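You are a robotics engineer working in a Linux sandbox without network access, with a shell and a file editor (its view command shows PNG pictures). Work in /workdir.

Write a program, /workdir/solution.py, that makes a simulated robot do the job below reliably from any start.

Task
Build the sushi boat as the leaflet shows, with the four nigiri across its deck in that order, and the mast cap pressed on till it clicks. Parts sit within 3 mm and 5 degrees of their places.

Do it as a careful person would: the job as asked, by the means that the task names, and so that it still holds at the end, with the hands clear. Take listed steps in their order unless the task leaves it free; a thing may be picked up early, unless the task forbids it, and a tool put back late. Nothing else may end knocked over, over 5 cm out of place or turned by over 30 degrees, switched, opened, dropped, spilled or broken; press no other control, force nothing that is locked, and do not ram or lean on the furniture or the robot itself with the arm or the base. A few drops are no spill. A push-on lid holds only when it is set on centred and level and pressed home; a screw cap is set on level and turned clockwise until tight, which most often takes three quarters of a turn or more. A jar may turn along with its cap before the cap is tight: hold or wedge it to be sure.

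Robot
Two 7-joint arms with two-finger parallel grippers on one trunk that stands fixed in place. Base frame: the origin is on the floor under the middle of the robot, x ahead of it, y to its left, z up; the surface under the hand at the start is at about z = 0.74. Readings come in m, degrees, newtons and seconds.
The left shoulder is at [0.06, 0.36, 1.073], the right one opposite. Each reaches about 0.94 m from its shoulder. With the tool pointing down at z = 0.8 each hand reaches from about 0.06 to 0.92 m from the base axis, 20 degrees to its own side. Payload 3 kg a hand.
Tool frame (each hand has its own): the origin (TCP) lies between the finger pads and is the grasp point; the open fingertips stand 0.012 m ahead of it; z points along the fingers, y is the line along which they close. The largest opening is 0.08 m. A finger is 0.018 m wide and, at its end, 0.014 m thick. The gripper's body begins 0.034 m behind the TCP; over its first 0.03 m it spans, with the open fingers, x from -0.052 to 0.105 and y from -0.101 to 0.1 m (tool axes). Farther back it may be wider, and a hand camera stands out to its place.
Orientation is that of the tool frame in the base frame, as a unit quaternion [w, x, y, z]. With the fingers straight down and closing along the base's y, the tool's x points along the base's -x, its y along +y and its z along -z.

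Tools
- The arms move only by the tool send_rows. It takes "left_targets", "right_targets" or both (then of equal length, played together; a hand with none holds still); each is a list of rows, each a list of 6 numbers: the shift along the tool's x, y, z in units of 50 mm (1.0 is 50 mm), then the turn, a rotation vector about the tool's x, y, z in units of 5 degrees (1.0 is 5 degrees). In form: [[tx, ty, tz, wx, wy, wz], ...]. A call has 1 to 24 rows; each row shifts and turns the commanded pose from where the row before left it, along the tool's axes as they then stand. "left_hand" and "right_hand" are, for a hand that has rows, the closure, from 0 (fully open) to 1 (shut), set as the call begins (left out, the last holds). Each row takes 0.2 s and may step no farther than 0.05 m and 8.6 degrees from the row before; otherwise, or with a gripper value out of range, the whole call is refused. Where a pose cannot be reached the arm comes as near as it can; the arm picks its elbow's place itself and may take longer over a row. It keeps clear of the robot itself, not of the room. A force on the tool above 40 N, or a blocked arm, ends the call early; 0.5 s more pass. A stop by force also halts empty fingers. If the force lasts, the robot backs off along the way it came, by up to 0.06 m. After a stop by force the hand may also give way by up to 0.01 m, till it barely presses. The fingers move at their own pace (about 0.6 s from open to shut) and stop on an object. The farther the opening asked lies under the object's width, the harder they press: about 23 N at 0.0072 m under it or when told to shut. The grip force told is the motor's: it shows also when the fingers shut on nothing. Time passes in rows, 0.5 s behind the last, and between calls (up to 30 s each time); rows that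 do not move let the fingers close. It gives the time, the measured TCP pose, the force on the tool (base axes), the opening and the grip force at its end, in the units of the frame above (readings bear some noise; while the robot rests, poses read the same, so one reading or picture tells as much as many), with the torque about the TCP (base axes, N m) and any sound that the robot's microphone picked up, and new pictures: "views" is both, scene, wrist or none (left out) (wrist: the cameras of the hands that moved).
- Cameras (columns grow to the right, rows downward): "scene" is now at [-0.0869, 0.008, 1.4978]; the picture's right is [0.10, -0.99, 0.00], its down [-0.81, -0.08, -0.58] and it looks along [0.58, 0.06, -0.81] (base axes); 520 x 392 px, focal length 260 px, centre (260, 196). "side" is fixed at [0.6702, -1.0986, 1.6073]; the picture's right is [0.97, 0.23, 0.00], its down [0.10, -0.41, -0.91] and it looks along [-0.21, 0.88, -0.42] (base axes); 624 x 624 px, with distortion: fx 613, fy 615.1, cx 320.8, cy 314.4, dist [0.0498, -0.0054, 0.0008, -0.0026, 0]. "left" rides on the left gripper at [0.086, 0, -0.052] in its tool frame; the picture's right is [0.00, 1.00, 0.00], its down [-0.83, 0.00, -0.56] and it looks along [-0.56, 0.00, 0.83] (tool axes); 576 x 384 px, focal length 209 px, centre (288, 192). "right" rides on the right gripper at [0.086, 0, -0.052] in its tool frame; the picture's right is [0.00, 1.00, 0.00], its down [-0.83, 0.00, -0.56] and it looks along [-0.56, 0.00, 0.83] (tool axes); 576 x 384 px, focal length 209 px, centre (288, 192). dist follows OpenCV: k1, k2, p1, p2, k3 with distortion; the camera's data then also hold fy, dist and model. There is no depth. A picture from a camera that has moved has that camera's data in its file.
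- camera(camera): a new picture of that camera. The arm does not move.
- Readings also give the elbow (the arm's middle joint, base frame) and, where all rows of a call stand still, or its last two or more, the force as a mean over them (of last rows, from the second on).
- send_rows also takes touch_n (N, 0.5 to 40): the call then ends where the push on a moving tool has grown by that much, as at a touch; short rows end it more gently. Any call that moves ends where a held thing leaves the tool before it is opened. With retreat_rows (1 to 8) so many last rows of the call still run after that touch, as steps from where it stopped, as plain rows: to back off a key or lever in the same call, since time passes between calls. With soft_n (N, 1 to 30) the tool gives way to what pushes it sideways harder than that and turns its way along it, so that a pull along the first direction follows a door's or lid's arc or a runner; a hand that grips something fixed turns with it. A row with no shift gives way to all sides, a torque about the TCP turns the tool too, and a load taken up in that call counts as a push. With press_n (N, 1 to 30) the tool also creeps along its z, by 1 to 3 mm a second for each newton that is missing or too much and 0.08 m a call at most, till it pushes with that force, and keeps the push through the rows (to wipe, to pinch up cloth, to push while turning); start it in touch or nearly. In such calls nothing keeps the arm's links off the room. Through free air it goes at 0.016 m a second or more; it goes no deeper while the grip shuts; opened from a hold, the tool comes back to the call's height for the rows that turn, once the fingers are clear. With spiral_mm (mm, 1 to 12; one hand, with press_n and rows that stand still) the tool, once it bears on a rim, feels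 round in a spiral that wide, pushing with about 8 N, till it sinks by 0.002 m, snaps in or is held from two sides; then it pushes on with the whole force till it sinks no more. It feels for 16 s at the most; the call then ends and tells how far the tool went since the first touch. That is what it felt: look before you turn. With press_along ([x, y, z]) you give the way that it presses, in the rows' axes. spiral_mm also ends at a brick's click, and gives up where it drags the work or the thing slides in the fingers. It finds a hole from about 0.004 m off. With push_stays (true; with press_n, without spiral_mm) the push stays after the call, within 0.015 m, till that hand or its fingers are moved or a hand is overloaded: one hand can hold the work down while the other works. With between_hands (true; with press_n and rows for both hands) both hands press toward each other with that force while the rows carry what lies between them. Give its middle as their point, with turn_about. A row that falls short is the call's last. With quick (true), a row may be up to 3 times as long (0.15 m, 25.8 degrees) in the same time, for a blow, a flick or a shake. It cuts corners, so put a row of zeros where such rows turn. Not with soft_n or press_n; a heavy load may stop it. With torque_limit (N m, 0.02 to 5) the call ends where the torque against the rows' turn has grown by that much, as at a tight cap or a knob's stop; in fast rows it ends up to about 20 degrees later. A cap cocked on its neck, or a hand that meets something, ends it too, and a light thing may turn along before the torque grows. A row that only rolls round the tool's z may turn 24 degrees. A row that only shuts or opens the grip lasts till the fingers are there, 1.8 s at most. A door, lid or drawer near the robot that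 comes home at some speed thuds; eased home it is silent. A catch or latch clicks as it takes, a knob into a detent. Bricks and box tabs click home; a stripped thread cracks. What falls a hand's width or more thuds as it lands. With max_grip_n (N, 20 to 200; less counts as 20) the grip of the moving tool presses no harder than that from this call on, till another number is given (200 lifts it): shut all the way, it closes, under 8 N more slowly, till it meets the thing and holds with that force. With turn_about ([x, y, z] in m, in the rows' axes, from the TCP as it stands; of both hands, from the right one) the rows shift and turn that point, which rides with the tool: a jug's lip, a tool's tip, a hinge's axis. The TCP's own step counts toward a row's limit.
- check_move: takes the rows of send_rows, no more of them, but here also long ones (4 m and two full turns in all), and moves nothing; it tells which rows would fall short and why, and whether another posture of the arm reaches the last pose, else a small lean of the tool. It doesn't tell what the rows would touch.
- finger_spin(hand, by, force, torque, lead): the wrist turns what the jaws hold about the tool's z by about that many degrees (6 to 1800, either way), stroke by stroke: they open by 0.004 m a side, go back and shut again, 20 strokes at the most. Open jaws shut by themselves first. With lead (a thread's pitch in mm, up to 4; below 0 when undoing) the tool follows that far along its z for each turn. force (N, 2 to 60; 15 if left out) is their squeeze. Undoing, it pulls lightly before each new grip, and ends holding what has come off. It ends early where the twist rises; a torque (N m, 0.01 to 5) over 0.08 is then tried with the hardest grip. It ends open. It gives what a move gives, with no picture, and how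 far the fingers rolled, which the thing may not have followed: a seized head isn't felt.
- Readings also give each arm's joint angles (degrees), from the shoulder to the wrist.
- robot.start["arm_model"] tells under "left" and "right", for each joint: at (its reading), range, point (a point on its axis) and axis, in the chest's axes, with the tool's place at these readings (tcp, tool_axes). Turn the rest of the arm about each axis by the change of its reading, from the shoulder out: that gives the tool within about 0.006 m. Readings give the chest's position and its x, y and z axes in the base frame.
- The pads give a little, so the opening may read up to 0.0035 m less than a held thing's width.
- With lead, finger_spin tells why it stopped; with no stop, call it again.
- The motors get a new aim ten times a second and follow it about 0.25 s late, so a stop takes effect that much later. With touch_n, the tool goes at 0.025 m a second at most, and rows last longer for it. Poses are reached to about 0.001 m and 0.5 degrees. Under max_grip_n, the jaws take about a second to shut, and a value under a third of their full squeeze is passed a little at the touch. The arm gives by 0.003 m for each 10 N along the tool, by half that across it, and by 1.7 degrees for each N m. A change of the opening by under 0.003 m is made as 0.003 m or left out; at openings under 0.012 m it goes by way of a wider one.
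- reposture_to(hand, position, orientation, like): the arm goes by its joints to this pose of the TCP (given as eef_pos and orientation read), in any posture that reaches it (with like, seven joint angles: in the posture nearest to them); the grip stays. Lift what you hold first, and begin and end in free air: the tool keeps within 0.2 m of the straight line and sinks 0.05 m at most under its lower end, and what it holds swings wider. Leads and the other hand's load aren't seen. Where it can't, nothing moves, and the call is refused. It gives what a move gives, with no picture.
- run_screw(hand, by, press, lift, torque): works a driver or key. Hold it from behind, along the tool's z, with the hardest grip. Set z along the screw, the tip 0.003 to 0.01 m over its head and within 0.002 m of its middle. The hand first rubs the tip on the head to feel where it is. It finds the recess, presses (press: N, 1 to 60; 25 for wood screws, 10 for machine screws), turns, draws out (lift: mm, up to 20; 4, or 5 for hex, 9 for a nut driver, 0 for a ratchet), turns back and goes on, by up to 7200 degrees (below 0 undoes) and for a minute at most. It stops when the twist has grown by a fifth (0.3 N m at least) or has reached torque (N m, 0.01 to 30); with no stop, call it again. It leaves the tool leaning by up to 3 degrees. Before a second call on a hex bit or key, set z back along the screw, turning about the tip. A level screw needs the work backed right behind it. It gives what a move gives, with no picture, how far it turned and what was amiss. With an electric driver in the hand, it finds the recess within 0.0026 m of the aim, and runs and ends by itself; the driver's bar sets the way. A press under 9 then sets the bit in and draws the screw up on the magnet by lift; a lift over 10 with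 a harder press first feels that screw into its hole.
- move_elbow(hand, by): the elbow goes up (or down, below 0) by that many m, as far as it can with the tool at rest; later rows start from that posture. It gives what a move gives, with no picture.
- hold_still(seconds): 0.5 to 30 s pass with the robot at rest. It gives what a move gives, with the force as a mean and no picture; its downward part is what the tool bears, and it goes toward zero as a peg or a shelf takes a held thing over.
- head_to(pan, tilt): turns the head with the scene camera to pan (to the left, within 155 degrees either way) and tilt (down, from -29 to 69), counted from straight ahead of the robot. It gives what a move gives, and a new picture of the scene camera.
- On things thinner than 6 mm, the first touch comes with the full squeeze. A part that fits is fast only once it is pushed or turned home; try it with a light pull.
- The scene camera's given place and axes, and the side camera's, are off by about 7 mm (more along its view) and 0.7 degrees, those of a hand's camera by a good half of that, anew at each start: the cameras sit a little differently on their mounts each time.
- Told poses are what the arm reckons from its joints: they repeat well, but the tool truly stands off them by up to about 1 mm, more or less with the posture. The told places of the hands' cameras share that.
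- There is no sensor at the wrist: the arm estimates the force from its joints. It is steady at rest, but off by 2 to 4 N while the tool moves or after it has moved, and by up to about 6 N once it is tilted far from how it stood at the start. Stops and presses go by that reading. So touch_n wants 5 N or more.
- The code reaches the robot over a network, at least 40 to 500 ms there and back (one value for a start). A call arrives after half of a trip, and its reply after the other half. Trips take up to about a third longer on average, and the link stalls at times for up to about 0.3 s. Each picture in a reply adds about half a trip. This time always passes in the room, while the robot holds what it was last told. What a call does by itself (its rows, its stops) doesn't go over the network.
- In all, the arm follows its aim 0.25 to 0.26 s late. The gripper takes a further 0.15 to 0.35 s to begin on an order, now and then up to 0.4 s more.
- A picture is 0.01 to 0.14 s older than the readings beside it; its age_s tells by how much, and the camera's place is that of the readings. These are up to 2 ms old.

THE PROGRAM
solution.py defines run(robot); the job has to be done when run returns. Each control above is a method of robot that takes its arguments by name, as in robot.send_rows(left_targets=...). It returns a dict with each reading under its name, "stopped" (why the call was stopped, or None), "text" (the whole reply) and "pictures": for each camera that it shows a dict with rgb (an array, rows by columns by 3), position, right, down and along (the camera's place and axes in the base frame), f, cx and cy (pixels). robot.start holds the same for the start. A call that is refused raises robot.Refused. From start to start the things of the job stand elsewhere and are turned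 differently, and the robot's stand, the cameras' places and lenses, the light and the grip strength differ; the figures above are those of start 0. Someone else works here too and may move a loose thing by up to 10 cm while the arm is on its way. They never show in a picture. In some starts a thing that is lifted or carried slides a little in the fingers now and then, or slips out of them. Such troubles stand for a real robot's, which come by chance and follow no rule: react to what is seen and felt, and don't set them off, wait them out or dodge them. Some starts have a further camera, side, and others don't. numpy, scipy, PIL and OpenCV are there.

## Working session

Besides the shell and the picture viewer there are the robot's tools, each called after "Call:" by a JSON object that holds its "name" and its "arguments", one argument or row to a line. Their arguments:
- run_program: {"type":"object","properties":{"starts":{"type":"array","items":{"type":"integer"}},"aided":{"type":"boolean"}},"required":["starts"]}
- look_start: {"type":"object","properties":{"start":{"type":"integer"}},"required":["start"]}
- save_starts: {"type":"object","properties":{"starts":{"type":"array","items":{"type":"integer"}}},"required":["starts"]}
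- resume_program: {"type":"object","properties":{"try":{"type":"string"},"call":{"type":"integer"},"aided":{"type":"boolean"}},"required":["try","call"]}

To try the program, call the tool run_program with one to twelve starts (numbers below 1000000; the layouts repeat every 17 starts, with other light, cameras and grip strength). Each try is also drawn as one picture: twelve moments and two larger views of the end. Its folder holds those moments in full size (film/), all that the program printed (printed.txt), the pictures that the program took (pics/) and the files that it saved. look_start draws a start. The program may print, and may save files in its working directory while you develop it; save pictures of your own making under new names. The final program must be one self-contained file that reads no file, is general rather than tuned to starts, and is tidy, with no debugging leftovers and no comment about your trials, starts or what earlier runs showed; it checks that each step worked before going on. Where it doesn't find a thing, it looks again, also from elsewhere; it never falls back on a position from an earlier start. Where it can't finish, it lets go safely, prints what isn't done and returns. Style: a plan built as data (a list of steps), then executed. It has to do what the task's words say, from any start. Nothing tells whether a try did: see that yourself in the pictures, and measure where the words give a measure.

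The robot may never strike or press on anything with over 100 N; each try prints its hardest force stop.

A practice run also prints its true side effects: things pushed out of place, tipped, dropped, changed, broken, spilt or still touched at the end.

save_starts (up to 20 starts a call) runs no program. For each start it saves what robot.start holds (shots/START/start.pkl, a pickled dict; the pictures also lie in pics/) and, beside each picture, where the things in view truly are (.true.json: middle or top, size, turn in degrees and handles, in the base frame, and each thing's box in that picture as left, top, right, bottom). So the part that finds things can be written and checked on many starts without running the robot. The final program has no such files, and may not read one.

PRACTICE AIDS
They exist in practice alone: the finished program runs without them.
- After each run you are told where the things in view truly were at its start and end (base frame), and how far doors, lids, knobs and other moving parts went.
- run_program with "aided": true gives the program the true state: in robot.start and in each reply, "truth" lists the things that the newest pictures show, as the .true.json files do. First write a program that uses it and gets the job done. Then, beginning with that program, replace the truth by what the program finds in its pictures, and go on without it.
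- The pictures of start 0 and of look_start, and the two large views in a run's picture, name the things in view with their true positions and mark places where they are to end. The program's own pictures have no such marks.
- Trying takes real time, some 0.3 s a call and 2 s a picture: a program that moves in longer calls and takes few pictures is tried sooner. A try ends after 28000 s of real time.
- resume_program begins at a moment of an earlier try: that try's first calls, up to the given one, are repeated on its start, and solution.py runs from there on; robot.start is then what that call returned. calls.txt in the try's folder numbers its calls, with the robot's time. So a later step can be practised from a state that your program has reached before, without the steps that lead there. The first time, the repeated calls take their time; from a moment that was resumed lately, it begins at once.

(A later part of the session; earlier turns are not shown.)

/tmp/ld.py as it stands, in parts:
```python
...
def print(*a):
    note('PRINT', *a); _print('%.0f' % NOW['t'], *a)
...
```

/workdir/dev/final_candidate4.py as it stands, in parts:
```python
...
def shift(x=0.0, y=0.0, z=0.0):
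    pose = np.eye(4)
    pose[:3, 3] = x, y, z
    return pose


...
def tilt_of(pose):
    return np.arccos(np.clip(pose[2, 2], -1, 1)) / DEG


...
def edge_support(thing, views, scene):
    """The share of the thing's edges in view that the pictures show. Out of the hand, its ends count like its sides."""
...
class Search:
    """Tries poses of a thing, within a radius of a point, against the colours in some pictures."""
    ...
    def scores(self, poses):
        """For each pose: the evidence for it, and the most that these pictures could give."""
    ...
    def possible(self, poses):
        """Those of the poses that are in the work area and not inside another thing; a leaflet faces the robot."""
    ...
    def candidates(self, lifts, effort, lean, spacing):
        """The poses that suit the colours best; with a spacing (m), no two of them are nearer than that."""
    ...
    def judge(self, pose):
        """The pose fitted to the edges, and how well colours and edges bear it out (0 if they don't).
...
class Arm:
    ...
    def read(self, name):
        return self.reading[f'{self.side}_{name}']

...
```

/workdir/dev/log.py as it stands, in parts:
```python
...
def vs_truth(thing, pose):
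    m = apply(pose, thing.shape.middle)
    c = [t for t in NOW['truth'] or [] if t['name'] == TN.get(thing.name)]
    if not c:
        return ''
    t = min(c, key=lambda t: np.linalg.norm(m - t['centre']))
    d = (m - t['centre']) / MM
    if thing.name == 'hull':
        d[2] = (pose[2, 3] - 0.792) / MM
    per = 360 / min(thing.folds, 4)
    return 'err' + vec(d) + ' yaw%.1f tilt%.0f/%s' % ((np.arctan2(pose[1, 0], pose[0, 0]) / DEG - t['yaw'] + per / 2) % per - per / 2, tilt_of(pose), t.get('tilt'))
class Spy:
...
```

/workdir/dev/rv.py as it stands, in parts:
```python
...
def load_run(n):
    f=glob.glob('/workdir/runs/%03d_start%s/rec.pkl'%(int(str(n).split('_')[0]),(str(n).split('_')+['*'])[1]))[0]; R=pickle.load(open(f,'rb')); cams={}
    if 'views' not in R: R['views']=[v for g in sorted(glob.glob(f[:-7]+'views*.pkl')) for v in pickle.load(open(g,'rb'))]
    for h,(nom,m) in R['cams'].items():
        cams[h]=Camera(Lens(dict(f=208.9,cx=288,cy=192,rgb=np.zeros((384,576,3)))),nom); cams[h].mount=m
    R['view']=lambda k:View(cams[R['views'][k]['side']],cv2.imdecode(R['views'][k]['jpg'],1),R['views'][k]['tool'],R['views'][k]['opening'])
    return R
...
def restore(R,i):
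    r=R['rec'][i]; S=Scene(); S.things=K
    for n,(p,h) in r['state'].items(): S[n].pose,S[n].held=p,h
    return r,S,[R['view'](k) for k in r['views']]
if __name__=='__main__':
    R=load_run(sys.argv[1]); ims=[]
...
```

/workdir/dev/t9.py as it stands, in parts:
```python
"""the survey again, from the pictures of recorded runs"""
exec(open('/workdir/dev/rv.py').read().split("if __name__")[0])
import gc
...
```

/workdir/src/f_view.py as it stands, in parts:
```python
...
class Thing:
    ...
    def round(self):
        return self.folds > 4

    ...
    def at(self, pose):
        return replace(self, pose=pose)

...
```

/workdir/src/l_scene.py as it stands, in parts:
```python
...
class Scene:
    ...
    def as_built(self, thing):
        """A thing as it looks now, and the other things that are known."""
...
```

View /workdir/v/d.png

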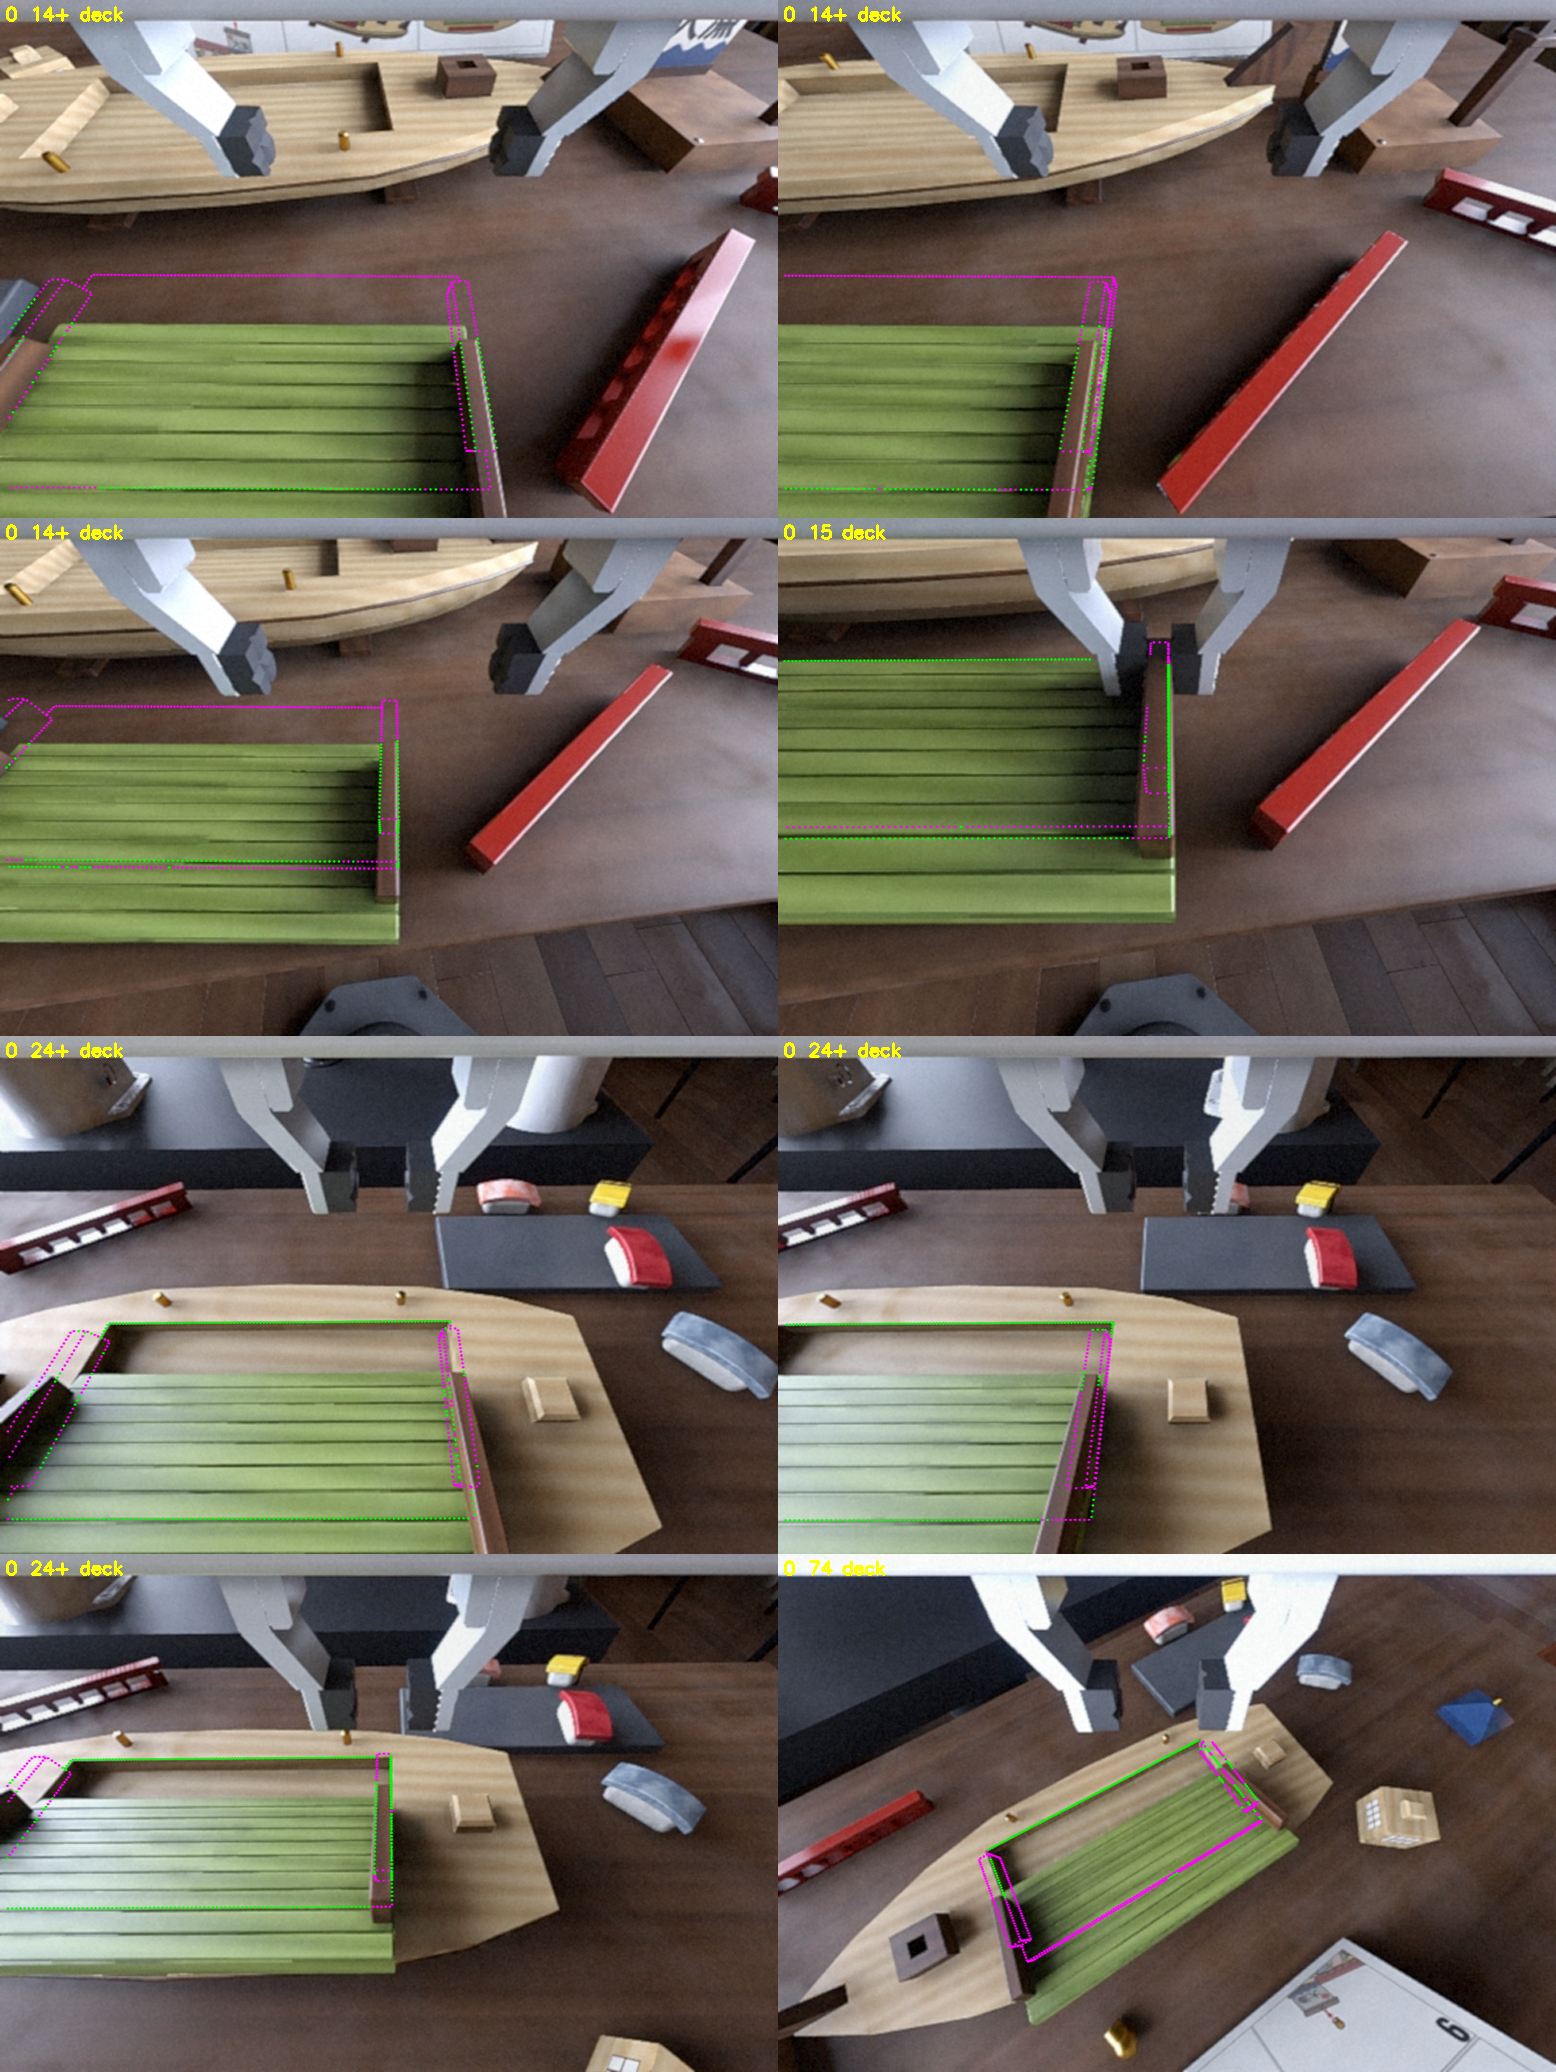

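```bash
cd /workdir; export OMP_NUM_THREADS=1 OPENBLAS_NUM_THREADS=1; cat > dev/q45.py <<'E'
exec(open('/workdir/dev/rv.py').read().split("if __name__")[0])
R=load_run(sys.argv[1]); r,S,V=restore(R,int(sys.argv[2])); t=S[r['name']]
print(r['args'], t.middle)
model,others=S.as_built(t)
lifts,near,radius=r['args']
tr=[u for u in R['views'][r['views'][-1]]['truth'] if t.name in u['name']]; print(tr)
se=Search(model,V,others,near,radius)
for rep in range(3):
  for p in se.candidates(lifts,2,0,0)+[t.pose]:
    q,m=se.judge(p); tot,most=se.scores(q[None]); 
    print((t.at(p).middle*1000).round(),'tilt%.0f'%tilt_of(p),'ratio %.2f'%(se.scores(p[None])[0][0]/se.scores(p[None])[1][0]),'->',(t.at(q).middle*1000).round(),'tilt%.0f merit %.3f tot %.2f most %.2f sup %.2f'%(tilt_of(q),m,tot[0],most[0],edge_support(t.at(q),V,others)),len(se.possible(q[None])))
  print()
p=shift(-0.03)@t.pose; q,m=se.judge(p); print(m,t.at(q).middle,se.scores(q[None]),edge_support(t.at(q),V,others),len(se.possible(q[None])))
E
python dev/q45.py 55_199 14; cat src/l_scene.py; cat src/f_view.py
```

```text
((0, 12, 52), array([0.34, 0.05, 0.75]), 0.14) [0.34 0.05 0.75]
[{'name': 'bamboo deck', 'centre': [0.313, 0.052, 0.754], 'size': [0.209, 0.095, 0.028], 'yaw': -97.0, 'tilt': 0, 'foot_top_z': [0.74, 0.768]}]
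[282.  19. 779.] tilt38 ratio 1.11 -> [288.  31. 780.] tilt0 merit 0.000 tot 0.22 most 0.47 sup 0.07 1
[343.  51. 754.] tilt0 ratio 0.21 -> [342.  48. 754.] tilt0 merit 0.049 tot 0.22 most 0.83 sup 0.36 1

[282.  17. 785.] tilt39 ratio 1.13 -> [289.  27. 780.] tilt0 merit 0.000 tot 0.24 most 0.50 sup 0.05 1
[301.  22. 794.] tilt28 ratio 0.49 -> [311.  10. 794.] tilt0 merit 0.000 tot 0.09 most 0.44 sup 0.25 1
[343.  51. 754.] tilt0 ratio 0.21 -> [342.  48. 754.] tilt0 merit 0.049 tot 0.22 most 0.83 sup 0.36 1

[264.  24. 764.] tilt23 ratio 1.05 -> [249.  26. 765.] tilt0 merit 0.000 tot 0.32 most 0.39 sup 0.17 1
[262.  12. 800.] tilt38 ratio 1.18 -> [268.   7. 794.] tilt0 merit 0.000 tot 0.05 most 0.43 sup 0.08 1
[318.  30. 785.] tilt44 ratio 0.64 -> [332.  21. 780.] tilt0 merit 0.000 tot 0.15 most 0.53 sup 0.14 1
[343.  51. 754.] tilt0 ratio 0.21 -> [342.  48. 754.] tilt0 merit 0.049 tot 0.22 most 0.83 sup 0.36 1

0.40573176233085617 [0.31 0.05 0.75] (array([0.61]), array([0.7])) 0.7355396291111467 1


# ---------------------------------------------------------------- what stands where

class Scene:
    def __init__(self):
        self.things = make_things()
        self.built = []
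        self.ground = None

    def __getitem__(self, name):
        return self.things[name]

    def known(self, *without):
        return [thing for thing in self.things.values() if thing.pose is not None and thing not in without]

    def obstacles(self, *without):
        clouds = [apply(thing.pose, thing.shape.skin.points) for thing in self.known(*without) if not thing.held]
        return np.vstack([np.zeros((0, 3)), *clouds])

    def relocate(self, thing, pose):
        """Gives a thing a new pose; what is built on the hull goes with the hull."""
        for part in self.built if thing is self['hull'] else []:
            part.pose = pose @ inverse(thing.pose) @ part.pose
        thing.pose = pose

    def as_built(self, thing):
        """A thing as it looks now, and the other things that are known."""
        if thing is not self['hull'] or not self.built:
            return thing, self.known(thing)
        back = inverse(thing.pose)
        solids = [Solid(apply(back @ part.pose, solid.corners) / MM, solid.colour, solid.smooth, solid.drawn)
                  for part in [thing, *self.built] for solid in part.shape.solids]
        return replace(thing, shape=Shape(solids, thing.shape.lines, spacing=5)), self.known(thing, *self.built)

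    def mark_ground(self):
        """The table is known to lie between the things that stand on it."""
        self.ground = ConvexHull(self.obstacles()[:, :2]).equations

    def inland(self, points):
        """How far points are inside the ground that is known."""
        return -(points[:, :2] @ self.ground[:, :2].T + self.ground[:, 2]).max(axis=1)

    def on_ground(self, points, margin=0):
        return self.inland(points) > 0.01 + margin

    def free_spots(self, thing, near):
        """Open places on the table, the best first; what can roll is kept away from the edge."""
        grid = np.mgrid[0.3:0.72:0.015, -0.5:0.5:0.015].reshape(2, -1).T
        grid = grid[self.on_ground(grid, 0.6 * thing.shape.radius)]
        room = cKDTree(self.obstacles(thing)[:, :2]).query(grid)[0]
        merit = np.minimum(room, 0.12) - 0.1 * np.linalg.norm(grid - near[:2], axis=1)
        merit += 0.35 * np.minimum(self.inland(grid), 0.1) * thing.round
        spots = []
        for spot in grid[np.argsort(-merit)]:
            if all(np.linalg.norm(spot - other) > (0.09 if len(spots) < 5 else 0.04) for other in spots):
                spots.append(spot)
        return spots[:20]

    def parking_poses(self, thing, rest, spot):
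        """Poses, all lying like rest, in which a thing can be left at a spot."""
        obstacles = self.obstacles(thing)
        for yaw in range(0, 360 if tilt_of(rest) else 180, 45):
            pose = shift(*spot) @ turn('z', yaw) @ rest
            pose = raised(pose, TABLE - thing.shape.lowest(pose))
            crowded_in = thing.shape.contains(apply(inverse(pose), obstacles), 0.015).any()
            if not crowded_in and self.on_ground(apply(pose, thing.shape.corners)).all():
                yield pose


# ---------------------------------------------------------------- pictures

@dataclass(eq=False)
class Thing:
    """Its pose is in the base frame or, while it is held, in the frame of the tool."""
    name: str
    shape: Shape
    pose: np.ndarray = None
    held: bool = False
    folds: int = 1      # it is the same after so many equal turns about z
    rests: tuple = ()   # the ways it can lie, the proper one first; none for a thing that is never tilted
    falls: tuple = ()   # further ways in which it can lie after a fall
    grips: tuple = ()
    soft: bool = False
    hangs: bool = False  # so far below the fingers that the least swing counts
    sharpness: float = 0.33  # the least share of its edges that show in a picture
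    misses: Counter = field(default_factory=Counter)  # how often an arm has failed with a grip

    @property
    def middle(self):
        return apply(self.pose, self.shape.middle)

    @property
    def pivot(self):
        return np.zeros(3) if self.held else self.middle

    @property
    def stands(self):
        """Whether it is upright in a hole or on a peg."""
        return self.hangs and tilt_of(self.pose) < 10 and self.pose[2, 3] > TABLE + 2 * MM

    @property
    def round(self):
        return self.folds > 4

    @cached_property
    def spins(self):
        return np.array([turn('z', 360 * k / self.folds) for k in range(self.folds)])

    def at(self, pose):
        return replace(self, pose=pose)

    def allow_falls(self):
        self.rests, self.falls = [*self.rests[:1], *self.falls, *self.rests[1:]], ()


PEDESTAL = Thing('pedestal', Shape([Solid(block(165, 520, -40, 10))]), shift(z=TABLE))  # that bears the arms


class Camera:
    """A hand's camera: where it is said to sit on the tool, and where it has been found to sit."""

    def __init__(self, lens, nominal):
        self.lens, self.nominal, self.mount = lens, nominal, nominal

    def viewpoint(self, target, distance, bearing, elevation):
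        """The tool's pose that makes the camera look at the target from this direction (degrees)."""
        tool = turn('z', bearing) @ turn('y', elevation - 56) @ POINT_DOWN
        camera = tool @ self.mount
        return shift(*(target - distance * camera[:3, 2] - camera[:3, 3])) @ tool


class View:
    def __init__(self, camera, rgb, tool, opening):
        self.camera, self.lens, self.rgb, self.tool = camera, camera.lens, rgb, tool
        self.image = rgb.astype(np.float32) / 255
        self.hand = Thing('hand', hand_shape(round(opening / MM) - 1, 3, whole=False), shift(z=MM), held=True)

    @property
    def pose(self):
        return self.tool @ self.camera.mount

    def frame(self, thing):
        """What takes the frame that the thing's pose is given in to the camera's frame."""
        return inverse(self.camera.mount if thing.held else self.pose)

    def unhidden(self, points, others):
        """Which of these points in the camera's frame are in the picture, with nothing before them."""
        seen = self.lens.covers(points)
        for other in [self.hand, *others]:
            back = inverse(self.frame(other) @ other.pose)
            seen[seen] = ~other.shape.hides(apply(back, points[seen]), back[:3, 3])
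        return seen

    def edges_of(self, thing, scene):
        """Indices of the thing's edge points that show here."""
        pose, edges = self.frame(thing) @ thing.pose, thing.shape.edges
        index = np.flatnonzero(edges.facing(inverse(pose)[:3, 3]))
        others = [other for other in scene if other.name != thing.name]
        return index[self.unhidden(apply(pose, edges.points[index]), [thing, *others])]

    def outline(self, thing, solid):
        """The pixels that a solid of a thing covers, as a polygon."""
        corners = apply(self.frame(thing) @ thing.pose, solid.corners)
        ahead, behind = corners[corners[:, 2] > 0.01], corners[corners[:, 2] <= 0.01]
        cuts = [a + (b - a) * (a[2] - 0.01) / (a[2] - b[2]) for a in ahead for b in behind]
        pixels = self.lens.project(np.vstack([ahead, *cuts])) if len(ahead) else [(-9, -9)]
        return cv2.convexHull(np.round(pixels).astype(np.int32))

    def evidence(self, materials, scene):
        """How far each pixel speaks for each material; known things account for the pixels that they cover."""
        codes = self.rgb // 4 @ np.array([64 * 64, 64, 1])
        maps = np.array([odds(material, 'table', codes) for material in materials])
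        for layer in [maps[k] for k in np.flatnonzero(materials == 'rice')]:
            glare = cv2.morphologyEx((layer > 0).astype(np.uint8), cv2.MORPH_OPEN, np.ones((37, 37), np.uint8))
            layer[(cv2.dilate(glare, np.ones((37, 37), np.uint8)) > 0) & (layer > 0)] = -0.2
        for printed in [maps[k] for k in np.flatnonzero(materials == 'paper')]:
            printed[:] = cv2.morphologyEx(cv2.blur(printed, (5, 5)), cv2.MORPH_CLOSE, np.ones((35, 35), np.uint8))
        covers = {}
        for thing in [self.hand, PEDESTAL, *scene]:
            for solid in thing.shape.solids:
                cover = covers.setdefault(solid.colour, np.zeros(codes.shape, np.uint8))
                cv2.fillConvexPoly(cover, self.outline(thing, solid), 1)
        for colour, cover in covers.items():
            inside = np.nonzero(cv2.dilate(cover, np.ones((3, 3), np.uint8)))
            for material, layer in zip(materials, maps):
                beyond = odds(material, colour, codes[inside]) if colour else 0
                beyond, least = (1.4 * beyond - 0.4, -1) if colour == 'slate' else (2 * beyond - 1, 0)
                layer[inside] = np.maximum(np.minimum(layer[inside], beyond), least)
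        maps[:, [0, -1]] = maps[:, :, [0, -1]] = 0
        return maps
```

```bash
cd /workdir; sed -E 's/; the commanded pose.*//' runs/055_start198/log.txt | cut -c1-150 | awk '/APPROACH prawn/{f=1} f' | head -60; grep "spot prawn" runs/055_start198/log.txt | head -1; cat src/m_plan.py
```

```text
 701.1 APPROACH prawn right cost0.0 w60 open78 lean0 [-0.0 0.0 17.3] call 376
 724.9  #89 spot prawn 3 views ratio0.57 sup0.74 moved1 err[-0.1 -0.2 -0.4] yaw0.2 tilt0/0
 724.9   shows True v118 0.98 col0.155
 724.9 GRASP prawn
 734.3   shows True v119 0.97 col0.167
 865.6   squeezed 78.4/0.0
 870.0 PRINT Setback: missed the prawn
 870.0 RECOVER
 872.4 APPROACH prawn left cost0.1 w60 open78 lean0 [-0.0 0.0 17.3] call 493
 888.8 TRUTH prawn nigiri moved [0.0 -7.0 -1.0]
 894.6  #90 spot prawn 3 views NOT FOUND
 894.6 SEARCH prawn
 933.4  #91 spot prawn 4 views ratio0.46 sup0.34 moved11 err[-0.6 -3.9 3.9] yaw-16.4 tilt124/47
 973.2  #92 spot prawn 4 views ratio0.37 sup0.40 moved11 err[-1.4 -3.5 3.4] yaw0.1 tilt130/47
1064.6  #93 spot prawn 16 views ratio0.35 sup0.34 moved10 err[-1.2 -3.1 3.1] yaw1.2 tilt130/47
1064.6 SEARCH prawn
1125.2  #94 spot prawn 4 views ratio0.44 sup0.42 moved2 err[-0.7 -3.5 5.2] yaw-0.7 tilt131/47
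1154.1  #95 spot prawn 4 views ratio0.35 sup0.43 moved2 err[-0.6 -3.9 5.0] yaw1.4 tilt131/47
1234.3  #96 spot prawn 16 views ratio0.32 sup0.36 moved1 err[-1.0 -4.5 4.1] yaw-1.2 tilt134/47
1234.3 PULL OUT prawn call 631
1273.5 SEARCH prawn
1303.7  #97 spot prawn 4 views ratio0.61 sup0.44 moved198 err[-2.6 -5.7 6.3] yaw0.7 tilt135/47
1303.7 PRINT moved: prawn 198 at 1303.7
1331.2  #98 spot prawn 4 views ratio0.40 sup0.43 moved197 err[-2.2 -6.8 5.8] yaw-0.3 tilt129/47
1331.2 PRINT moved: prawn 197 at 1331.2
1411.7  #99 spot prawn 16 views ratio0.40 sup0.38 moved199 err[-1.7 -5.0 4.7] yaw1.8 tilt134/47
1411.7 PRINT moved: prawn 199 at 1411.7
1411.7 SEARCH prawn
1453.5  #100 spot prawn 4 views ratio0.32 sup0.36 moved3 err[-1.1 -4.9 4.3] yaw0.4 tilt134/47
1481.7  #101 spot prawn 4 views ratio0.35 sup0.35 moved3 err[-0.8 -4.1 4.6] yaw-9.6 tilt131/47
1568.3  #102 spot prawn 16 views ratio0.39 sup0.34 moved5 err[-0.5 -3.0 3.2] yaw-18.3 tilt127/47
1568.3 PULL OUT prawn call 767
1621.5 SEARCH prawn
1652.0  #103 spot prawn 4 views ratio0.59 sup0.45 moved199 err[-1.4 -5.6 6.1] yaw-2.6 tilt133/47
1652.0 PRINT moved: prawn 199 at 1652.0
1689.6  #104 spot prawn 4 views ratio0.41 sup0.43 moved198 err[-2.6 -6.7 5.6] yaw-2.8 tilt130/47
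1689.6 PRINT moved: prawn 198 at 1689.6
1772.9  #105 spot prawn 16 views ratio0.40 sup0.40 moved200 err[-1.4 -4.6 3.7] yaw-1.3 tilt135/47
1772.9 PRINT moved: prawn 200 at 1772.9
1772.9 SEARCH prawn
1813.5  #106 spot prawn 4 views ratio0.41 sup0.38 moved3 err[-1.0 -3.9 4.2] yaw0.1 tilt132/47
1841.4  #107 spot prawn 4 views ratio0.38 sup0.43 moved3 err[-0.7 -3.3 4.5] yaw-6.4 tilt130/47
1921.7  #108 spot prawn 16 views ratio0.33 sup0.37 moved3 err[-0.8 -4.4 3.6] yaw-6.3 tilt132/47
1921.7 PULL OUT prawn call 903
1958.8 SEARCH prawn
1989.1  #109 spot prawn 4 views ratio0.38 sup0.50 moved197 err[-2.5 -6.1 6.7] yaw0.5 tilt136/47
1989.1 PRINT moved: prawn 197 at 1989.1
1989.1 SEARCH prawn
2023.6  #110 spot prawn 4 views ratio0.30 sup0.36 moved2 err[-1.6 -4.9 5.0] yaw-0.0 tilt135/47
2051.3  #111 spot prawn 4 views ratio0.39 sup0.45 moved4 err[-1.1 -3.4 4.7] yaw-0.1 tilt130/47
2132.9  #112 spot prawn 16 views ratio0.41 sup0.38 moved5 err[-0.9 -3.3 3.2] yaw0.6 tilt131/47
2132.9 PULL OUT prawn call 987
2170.2 SEARCH prawn
2191.6  #113 spot prawn 4 views ratio0.65 sup0.41 moved197 err[-1.1 -6.5 6.4] yaw12.3 tilt141/46
2191.6 PRINT moved: prawn 197 at 2191.6
2219.4  #114 spot prawn 4 views ratio0.62 sup0.54 moved197 err[-2.4 -6.2 5.5] yaw-2.1 tilt132/46
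2219.4 PRINT moved: prawn 197 at 2219.4
2219.4 SEARCH prawn
2254.0  #115 spot prawn 4 views ratio0.44 sup0.38 moved4 err[-1.3 -2.7 4.3] yaw1.1 tilt130/46
2283.2  #116 spot prawn 4 views ratio0.33 sup0.38 moved3 err[-1.8 -3.8 4.6] yaw-3.3 tilt133/46
  78.0  #10 spot prawn 14 views ratio0.51 sup0.52 moved0 err[-0.5 0.1 0.6] yaw0.2 tilt0/0


# ---------------------------------------------------------------- choosing grips
# A room is the gap beside each finger and the margin round the hand (mm), and the cost of working that tightly.

ROOMS_TO_TAKE = ((9, 8, 0), (6, 4, 1), (3, 2, 3))
ROOMS_TO_LEAVE = ((4, 5, 0), (3, 2, 1.5))
ROOMS_TO_KEEP = (*ROOMS_TO_TAKE, (2.5, 0.5, 5))
CAMERA_PLACE, LINE_OF_SIGHT = np.array([(0.086, 0, -0.052), (-0.56, 0, 0.83)])  # in the frame of the tool
RISES = np.array([0, 8, 16, 26, 40, 60, 80]) * MM
FINGERTIP = grips((0, 0, 12), 0, (0, 20, 40))
MEETING_PLACES = ((0.52, 0, 0.96), (0.52, 0, 1.1))
STAND_OFF = shift(z=-0.09)  # of a hand that is about to take a thing over or has just given it up
HOPELESS = 35  # the cost from which on any other way is worth a try
cost_of = attrgetter('cost')


@dataclass
class Hold:
    """A way for an arm to have its fingers round a thing that is at this pose."""
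    grip: Grip
    pose: np.ndarray
    opening: float
    cost: float
    arm: Arm = None
    parking: bool = False
    onward: 'Hold' = None  # by which the other arm takes the thing over

    @property
    def tool(self):
        return self.pose @ self.grip.pose


def clear_holds(thing, pose, choices, obstacles, rooms):
    """The holds to which the hand can come straight down without touching anything else."""
    obstacles = obstacles[np.linalg.norm(obstacles - pose[:3, 3], axis=1) < 0.32]
    tree = cKDTree(obstacles)
    for grip in choices:
        spun = pose @ thing.spins
        rolls, downs = np.abs(spun[:, 2, :3] @ grip.pose[:3, 1]), -spun[:, 2, :3] @ grip.pose[:3, 2]
        camera_down = spun[:, 2, :3] @ grip.pose[:3, :3] @ LINE_OF_SIGHT < -0.25
        for k in np.flatnonzero((rolls < min(rolls.min() + 0.04, 0.7)) & (downs > -0.35) & camera_down):
            for gap, margin, cost in rooms:
                hold = Hold(grip, spun[k], min(grip.width + 2 * gap * MM, FULLY_OPEN),
                            grip.cost + cost + 5 * (1 - max(downs[k], 0.5)))
                hand = hand_shape(round(hold.opening / MM), margin)
                if all(hand.clearance(raised(hold.tool, rise), obstacles, MM) > 0 for rise in RISES):
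                    sight = np.linspace(apply(raised(hold.tool, 0.04), CAMERA_PLACE), hold.tool[:3, 3], 20)[:-3]
                    yield replace(hold, cost=hold.cost + 3 * (tree.query(sight)[0].min() < 5 * MM))
                    break


def holds(thing, pose, choices, arms, obstacles, rooms):
    """The clear holds that the arms can reach, the cheapest first."""
    clear, result = list(clear_holds(thing, pose, choices, obstacles, rooms)), []
    for arm in arms if clear else []:
        tools = np.array([hold.tool for hold in clear])
        postures, strain = arm.chain.postures(tools)
        higher = postures
        for rise in (0.04, 0.08):
            higher, reached = arm.chain.solve(shift(z=rise) @ tools, higher, rounds=20)
            strain += np.where(reached & (higher[:, 3] < 162 * DEG), arm.chain.strain(higher) / 2, np.inf)
        strain = strain / 3 + 20 * np.maximum(0, -arm.outward * tools[:, 1, 3] - 0.15)
        strain += [2 * thing.misses[arm, hold.grip] ** 3 for hold in clear]
        result += [replace(hold, arm=arm, cost=hold.cost + extra)
                   for hold, posture, extra in zip(clear, postures, strain)
                   if np.isfinite(extra) and arm.links_clear(posture, obstacles)]
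    return sorted(result, key=cost_of)


def cheapest(options):
    """An option is a cost, the hold by which to take a thing and the hold by which to leave it."""
    return min(options, key=itemgetter(0), default=(np.inf, None, None))


def best_pair(takes, leaves):
    """The cheapest way to take a thing and leave it with one arm and one grip."""
    return cheapest((take.cost + leave.cost, take, leave) for take in takes for leave in leaves
                    if take.arm is leave.arm and take.grip is leave.grip)


def best_grips(found):
    return list(dict.fromkeys(hold.grip for hold in found))[:24]


def tipped(thing, pose):
    """The pose, and those from which the thing still falls back into it, each with its cost."""
    for angle in (0, -12, 12, -22, 22) if thing.soft else (0,):
        leaning = pose @ turn('y', angle)
        yield raised(leaning, TABLE - thing.shape.lowest(leaning)), abs(angle) / 4


def detour(scene, thing, rest, takes, leaves):
    """The cheapest way to park a thing, lying like rest, where it can be taken as one of the leaves needs it."""
    obstacles, options = scene.obstacles(thing), []
    first, second = ({hold.arm for hold in found} for found in (takes, leaves))
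    for number, spot in enumerate(scene.free_spots(thing, takes[0].tool[:3, 3])[:10] if takes else []):
        for pose in scene.parking_poses(thing, rest, spot):
            again = holds(thing, pose, best_grips(leaves), second, obstacles, ROOMS_TO_TAKE)
            onward = best_pair(again, leaves)[0] if leaves else 0
            for leaning, extra in tipped(thing, pose) if np.isfinite(onward) else []:
                downs = holds(thing, leaning, best_grips(takes), first, obstacles, ROOMS_TO_LEAVE)
                cost, take, leave = best_pair(takes, downs)
                if take:
                    options.append((cost + extra + onward + 4, take, replace(leave, parking=True)))
        if any(cost < takes[0].cost + 14 or number > 3 for cost, _, _ in options):
            break
    return cheapest(options)


def hands_clear(first, second):
    """Whether two hands can each come to their hold and leave it while the other is at its own."""
    hand, other = (hand_shape(round(hold.opening / MM), 0) for hold in (first, second))
    ways = (shift(z=one) @ inverse(first.tool) @ second.tool @ shift(z=-two)
            for one, two in ((0, 0), (0, 0.03), (0, 0.06), (0.03, 0), (0.06, 0)))
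    return not any(hand.contains(apply(way, other.skin.points), 10 * MM).any() for way in ways)


def meetings(first, second):
    """Poses in which to hold a thing out so that the hands of these two holds come from their own sides."""
    between = (first.tool + second.tool)[:3, 3] / 2
    across = Rotation.align_vectors([(0, first.arm.outward, 0)], [(second.tool - first.tool)[:3, 2]])[0]
    facing = from_vector(np.r_[0, 0, 0, across.as_rotvec()]) @ shift(*-between)
    return np.array([shift(*place) @ turn('y', angle) @ facing
                     for place in MEETING_PLACES for angle in range(0, 360, 30)])


def relay(scene, thing, takes, arms):
    """The cheapest way to take a thing and pass it to the other hand, which grips it from its top."""
    obstacles, options = scene.obstacles(thing), []
    from_top = [grip for grip in thing.grips if grip.final and grip.pose[2, 2] < -0.99]
    pairs = sorted(itertools.product(takes[:12], from_top), key=lambda pair: pair[0].cost + pair[1].cost)
    for (take, grip), spin in itertools.product(pairs, thing.spins[::thing.folds // 8 + 1]):
        giving = replace(take, pose=np.eye(4))
        taking = Hold(grip, spin, grip.width + 0.018, grip.cost, next(arm for arm in arms if arm is not take.arm))
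        if len(options) < 6 and hands_clear(giving, taking):
            poses = meetings(giving, taking)
            strains = sum(hold.arm.strains(poses @ hold.tool @ way, obstacles) / 2
                          for hold in (giving, taking) for way in (np.eye(4), STAND_OFF))
            strains += [10 * (pose[2, 3] - TABLE) if thing.shape.clearance(pose, obstacles) > 0.025 else np.inf
                        for pose in poses]
            if np.isfinite(strains.min()):
                options.append((take.cost + grip.cost + strains.min(), take,
                                replace(giving, pose=poses[strains.argmin()], onward=taking)))
    return cheapest(options)


def choose(scene, thing, goal, arms, direct=True):
    """The holds by which to take a thing and to leave it: at its goal if that is easy, else parked on the way."""
    obstacles = scene.obstacles(thing)
    takes = holds(thing, thing.pose, thing.grips, arms, obstacles, ROOMS_TO_TAKE)
    leaves = holds(thing, goal, [grip for grip in thing.grips if grip.final], arms, obstacles, ROOMS_TO_LEAVE)
    best = best_pair(takes, leaves if direct else [])
    if thing.rests and leaves and best[0] > leaves[0].cost + 7:
        best = cheapest([best, detour(scene, thing, thing.rests[0], takes, leaves)])
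    if best[0] > HOPELESS and tilt_of(thing.pose) > 60 and not thing.soft:
        best = cheapest([best, relay(scene, thing, takes, arms)])
    if best[0] > HOPELESS and thing.rests:
        best = cheapest([best, detour(scene, thing, thing.rests[-1], takes, [])])
    if not best[1] and thing.rests:
        as_it_lies = levelled(thing)
        best = detour(scene, thing, shift(*-as_it_lies[:3, 3]) @ as_it_lies, takes, [])
    return best


def way_out(scene, thing, arms):
    """For a thing that lies too near others to be gripped: a fingertip hold on its top, and a pull toward the open."""
    obstacles, points = scene.obstacles(thing), apply(thing.pose, thing.shape.skin.points)
    top, tree, options = points[points[:, 2] > points[:, 2].max() - 2 * MM], cKDTree(obstacles[:, :2]), []
    room = np.minimum(tree.query(top[:, :2])[0], 0.03)
    point = top[np.argmax(room - 0.3 * np.linalg.norm(top - thing.middle, axis=1))]
    tips = holds(replace(thing, folds=12), shift(*point), FINGERTIP, arms, obstacles, ROOMS_TO_LEAVE)
    tightest = min(thing.shape.clearance(raised(thing.pose, 4 * MM), obstacles), 0)
    for distance, angle in itertools.product((0.03, 0.06, 0.09, 0.12, 0.16, 0.2), np.arange(0, 360, 10) * DEG):
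        way = line(np.eye(4), shift(distance * np.cos(angle), distance * np.sin(angle)), 0.01, 6)[1:]
        end = thing.at(way[-1] @ thing.pose)
        free = all(thing.shape.clearance(raised(pull @ thing.pose, 4 * MM), obstacles) > tightest for pull in way)
        for tip in tips if free and scene.on_ground(end.middle[None])[0] else []:
            if all(tip.arm.clearance(pull @ tip.tool, obstacles, 0, 1) > 0 for pull in way):
                if holds(thing, end.pose, thing.grips, arms, obstacles, ROOMS_TO_TAKE[:2]):
                    return tip, way[-1]
                options.append((tree.query(end.middle[:2])[0], tip, way[-1]))
                break
    if not options:
        raise Setback(f'found no way to grip the {thing.name}')
    return max(options, key=itemgetter(0))[1:]
```

```bash
cd /workdir; export OMP_NUM_THREADS=1 OPENBLAS_NUM_THREADS=1; python dev/rv.py 55_198 v118 v119 v120 v121 v122 92 97 v125; python - <<'E'
exec(open('/workdir/dev/rv.py').read().split("if __name__")[0])
R=load_run('55_198')
for k in (0,5,116,117,118,119,120,121,122,123):
    v=R['views'][k]; print(k,v['t'],v['call'],(v['read'][:3,3]*1000).round(1),[ (u['name'][:5],u['centre'],u['yaw'],u.get('tilt'),u.get('foot_top_z')) for u in v['truth'] if 'prawn' in u['name'] or 'slate' in u['name']])
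E
```

```text
Traceback (most recent call last):
  File "<stdin>", line 4, in <module>
TypeError: 'NoneType' object is not iterable
```

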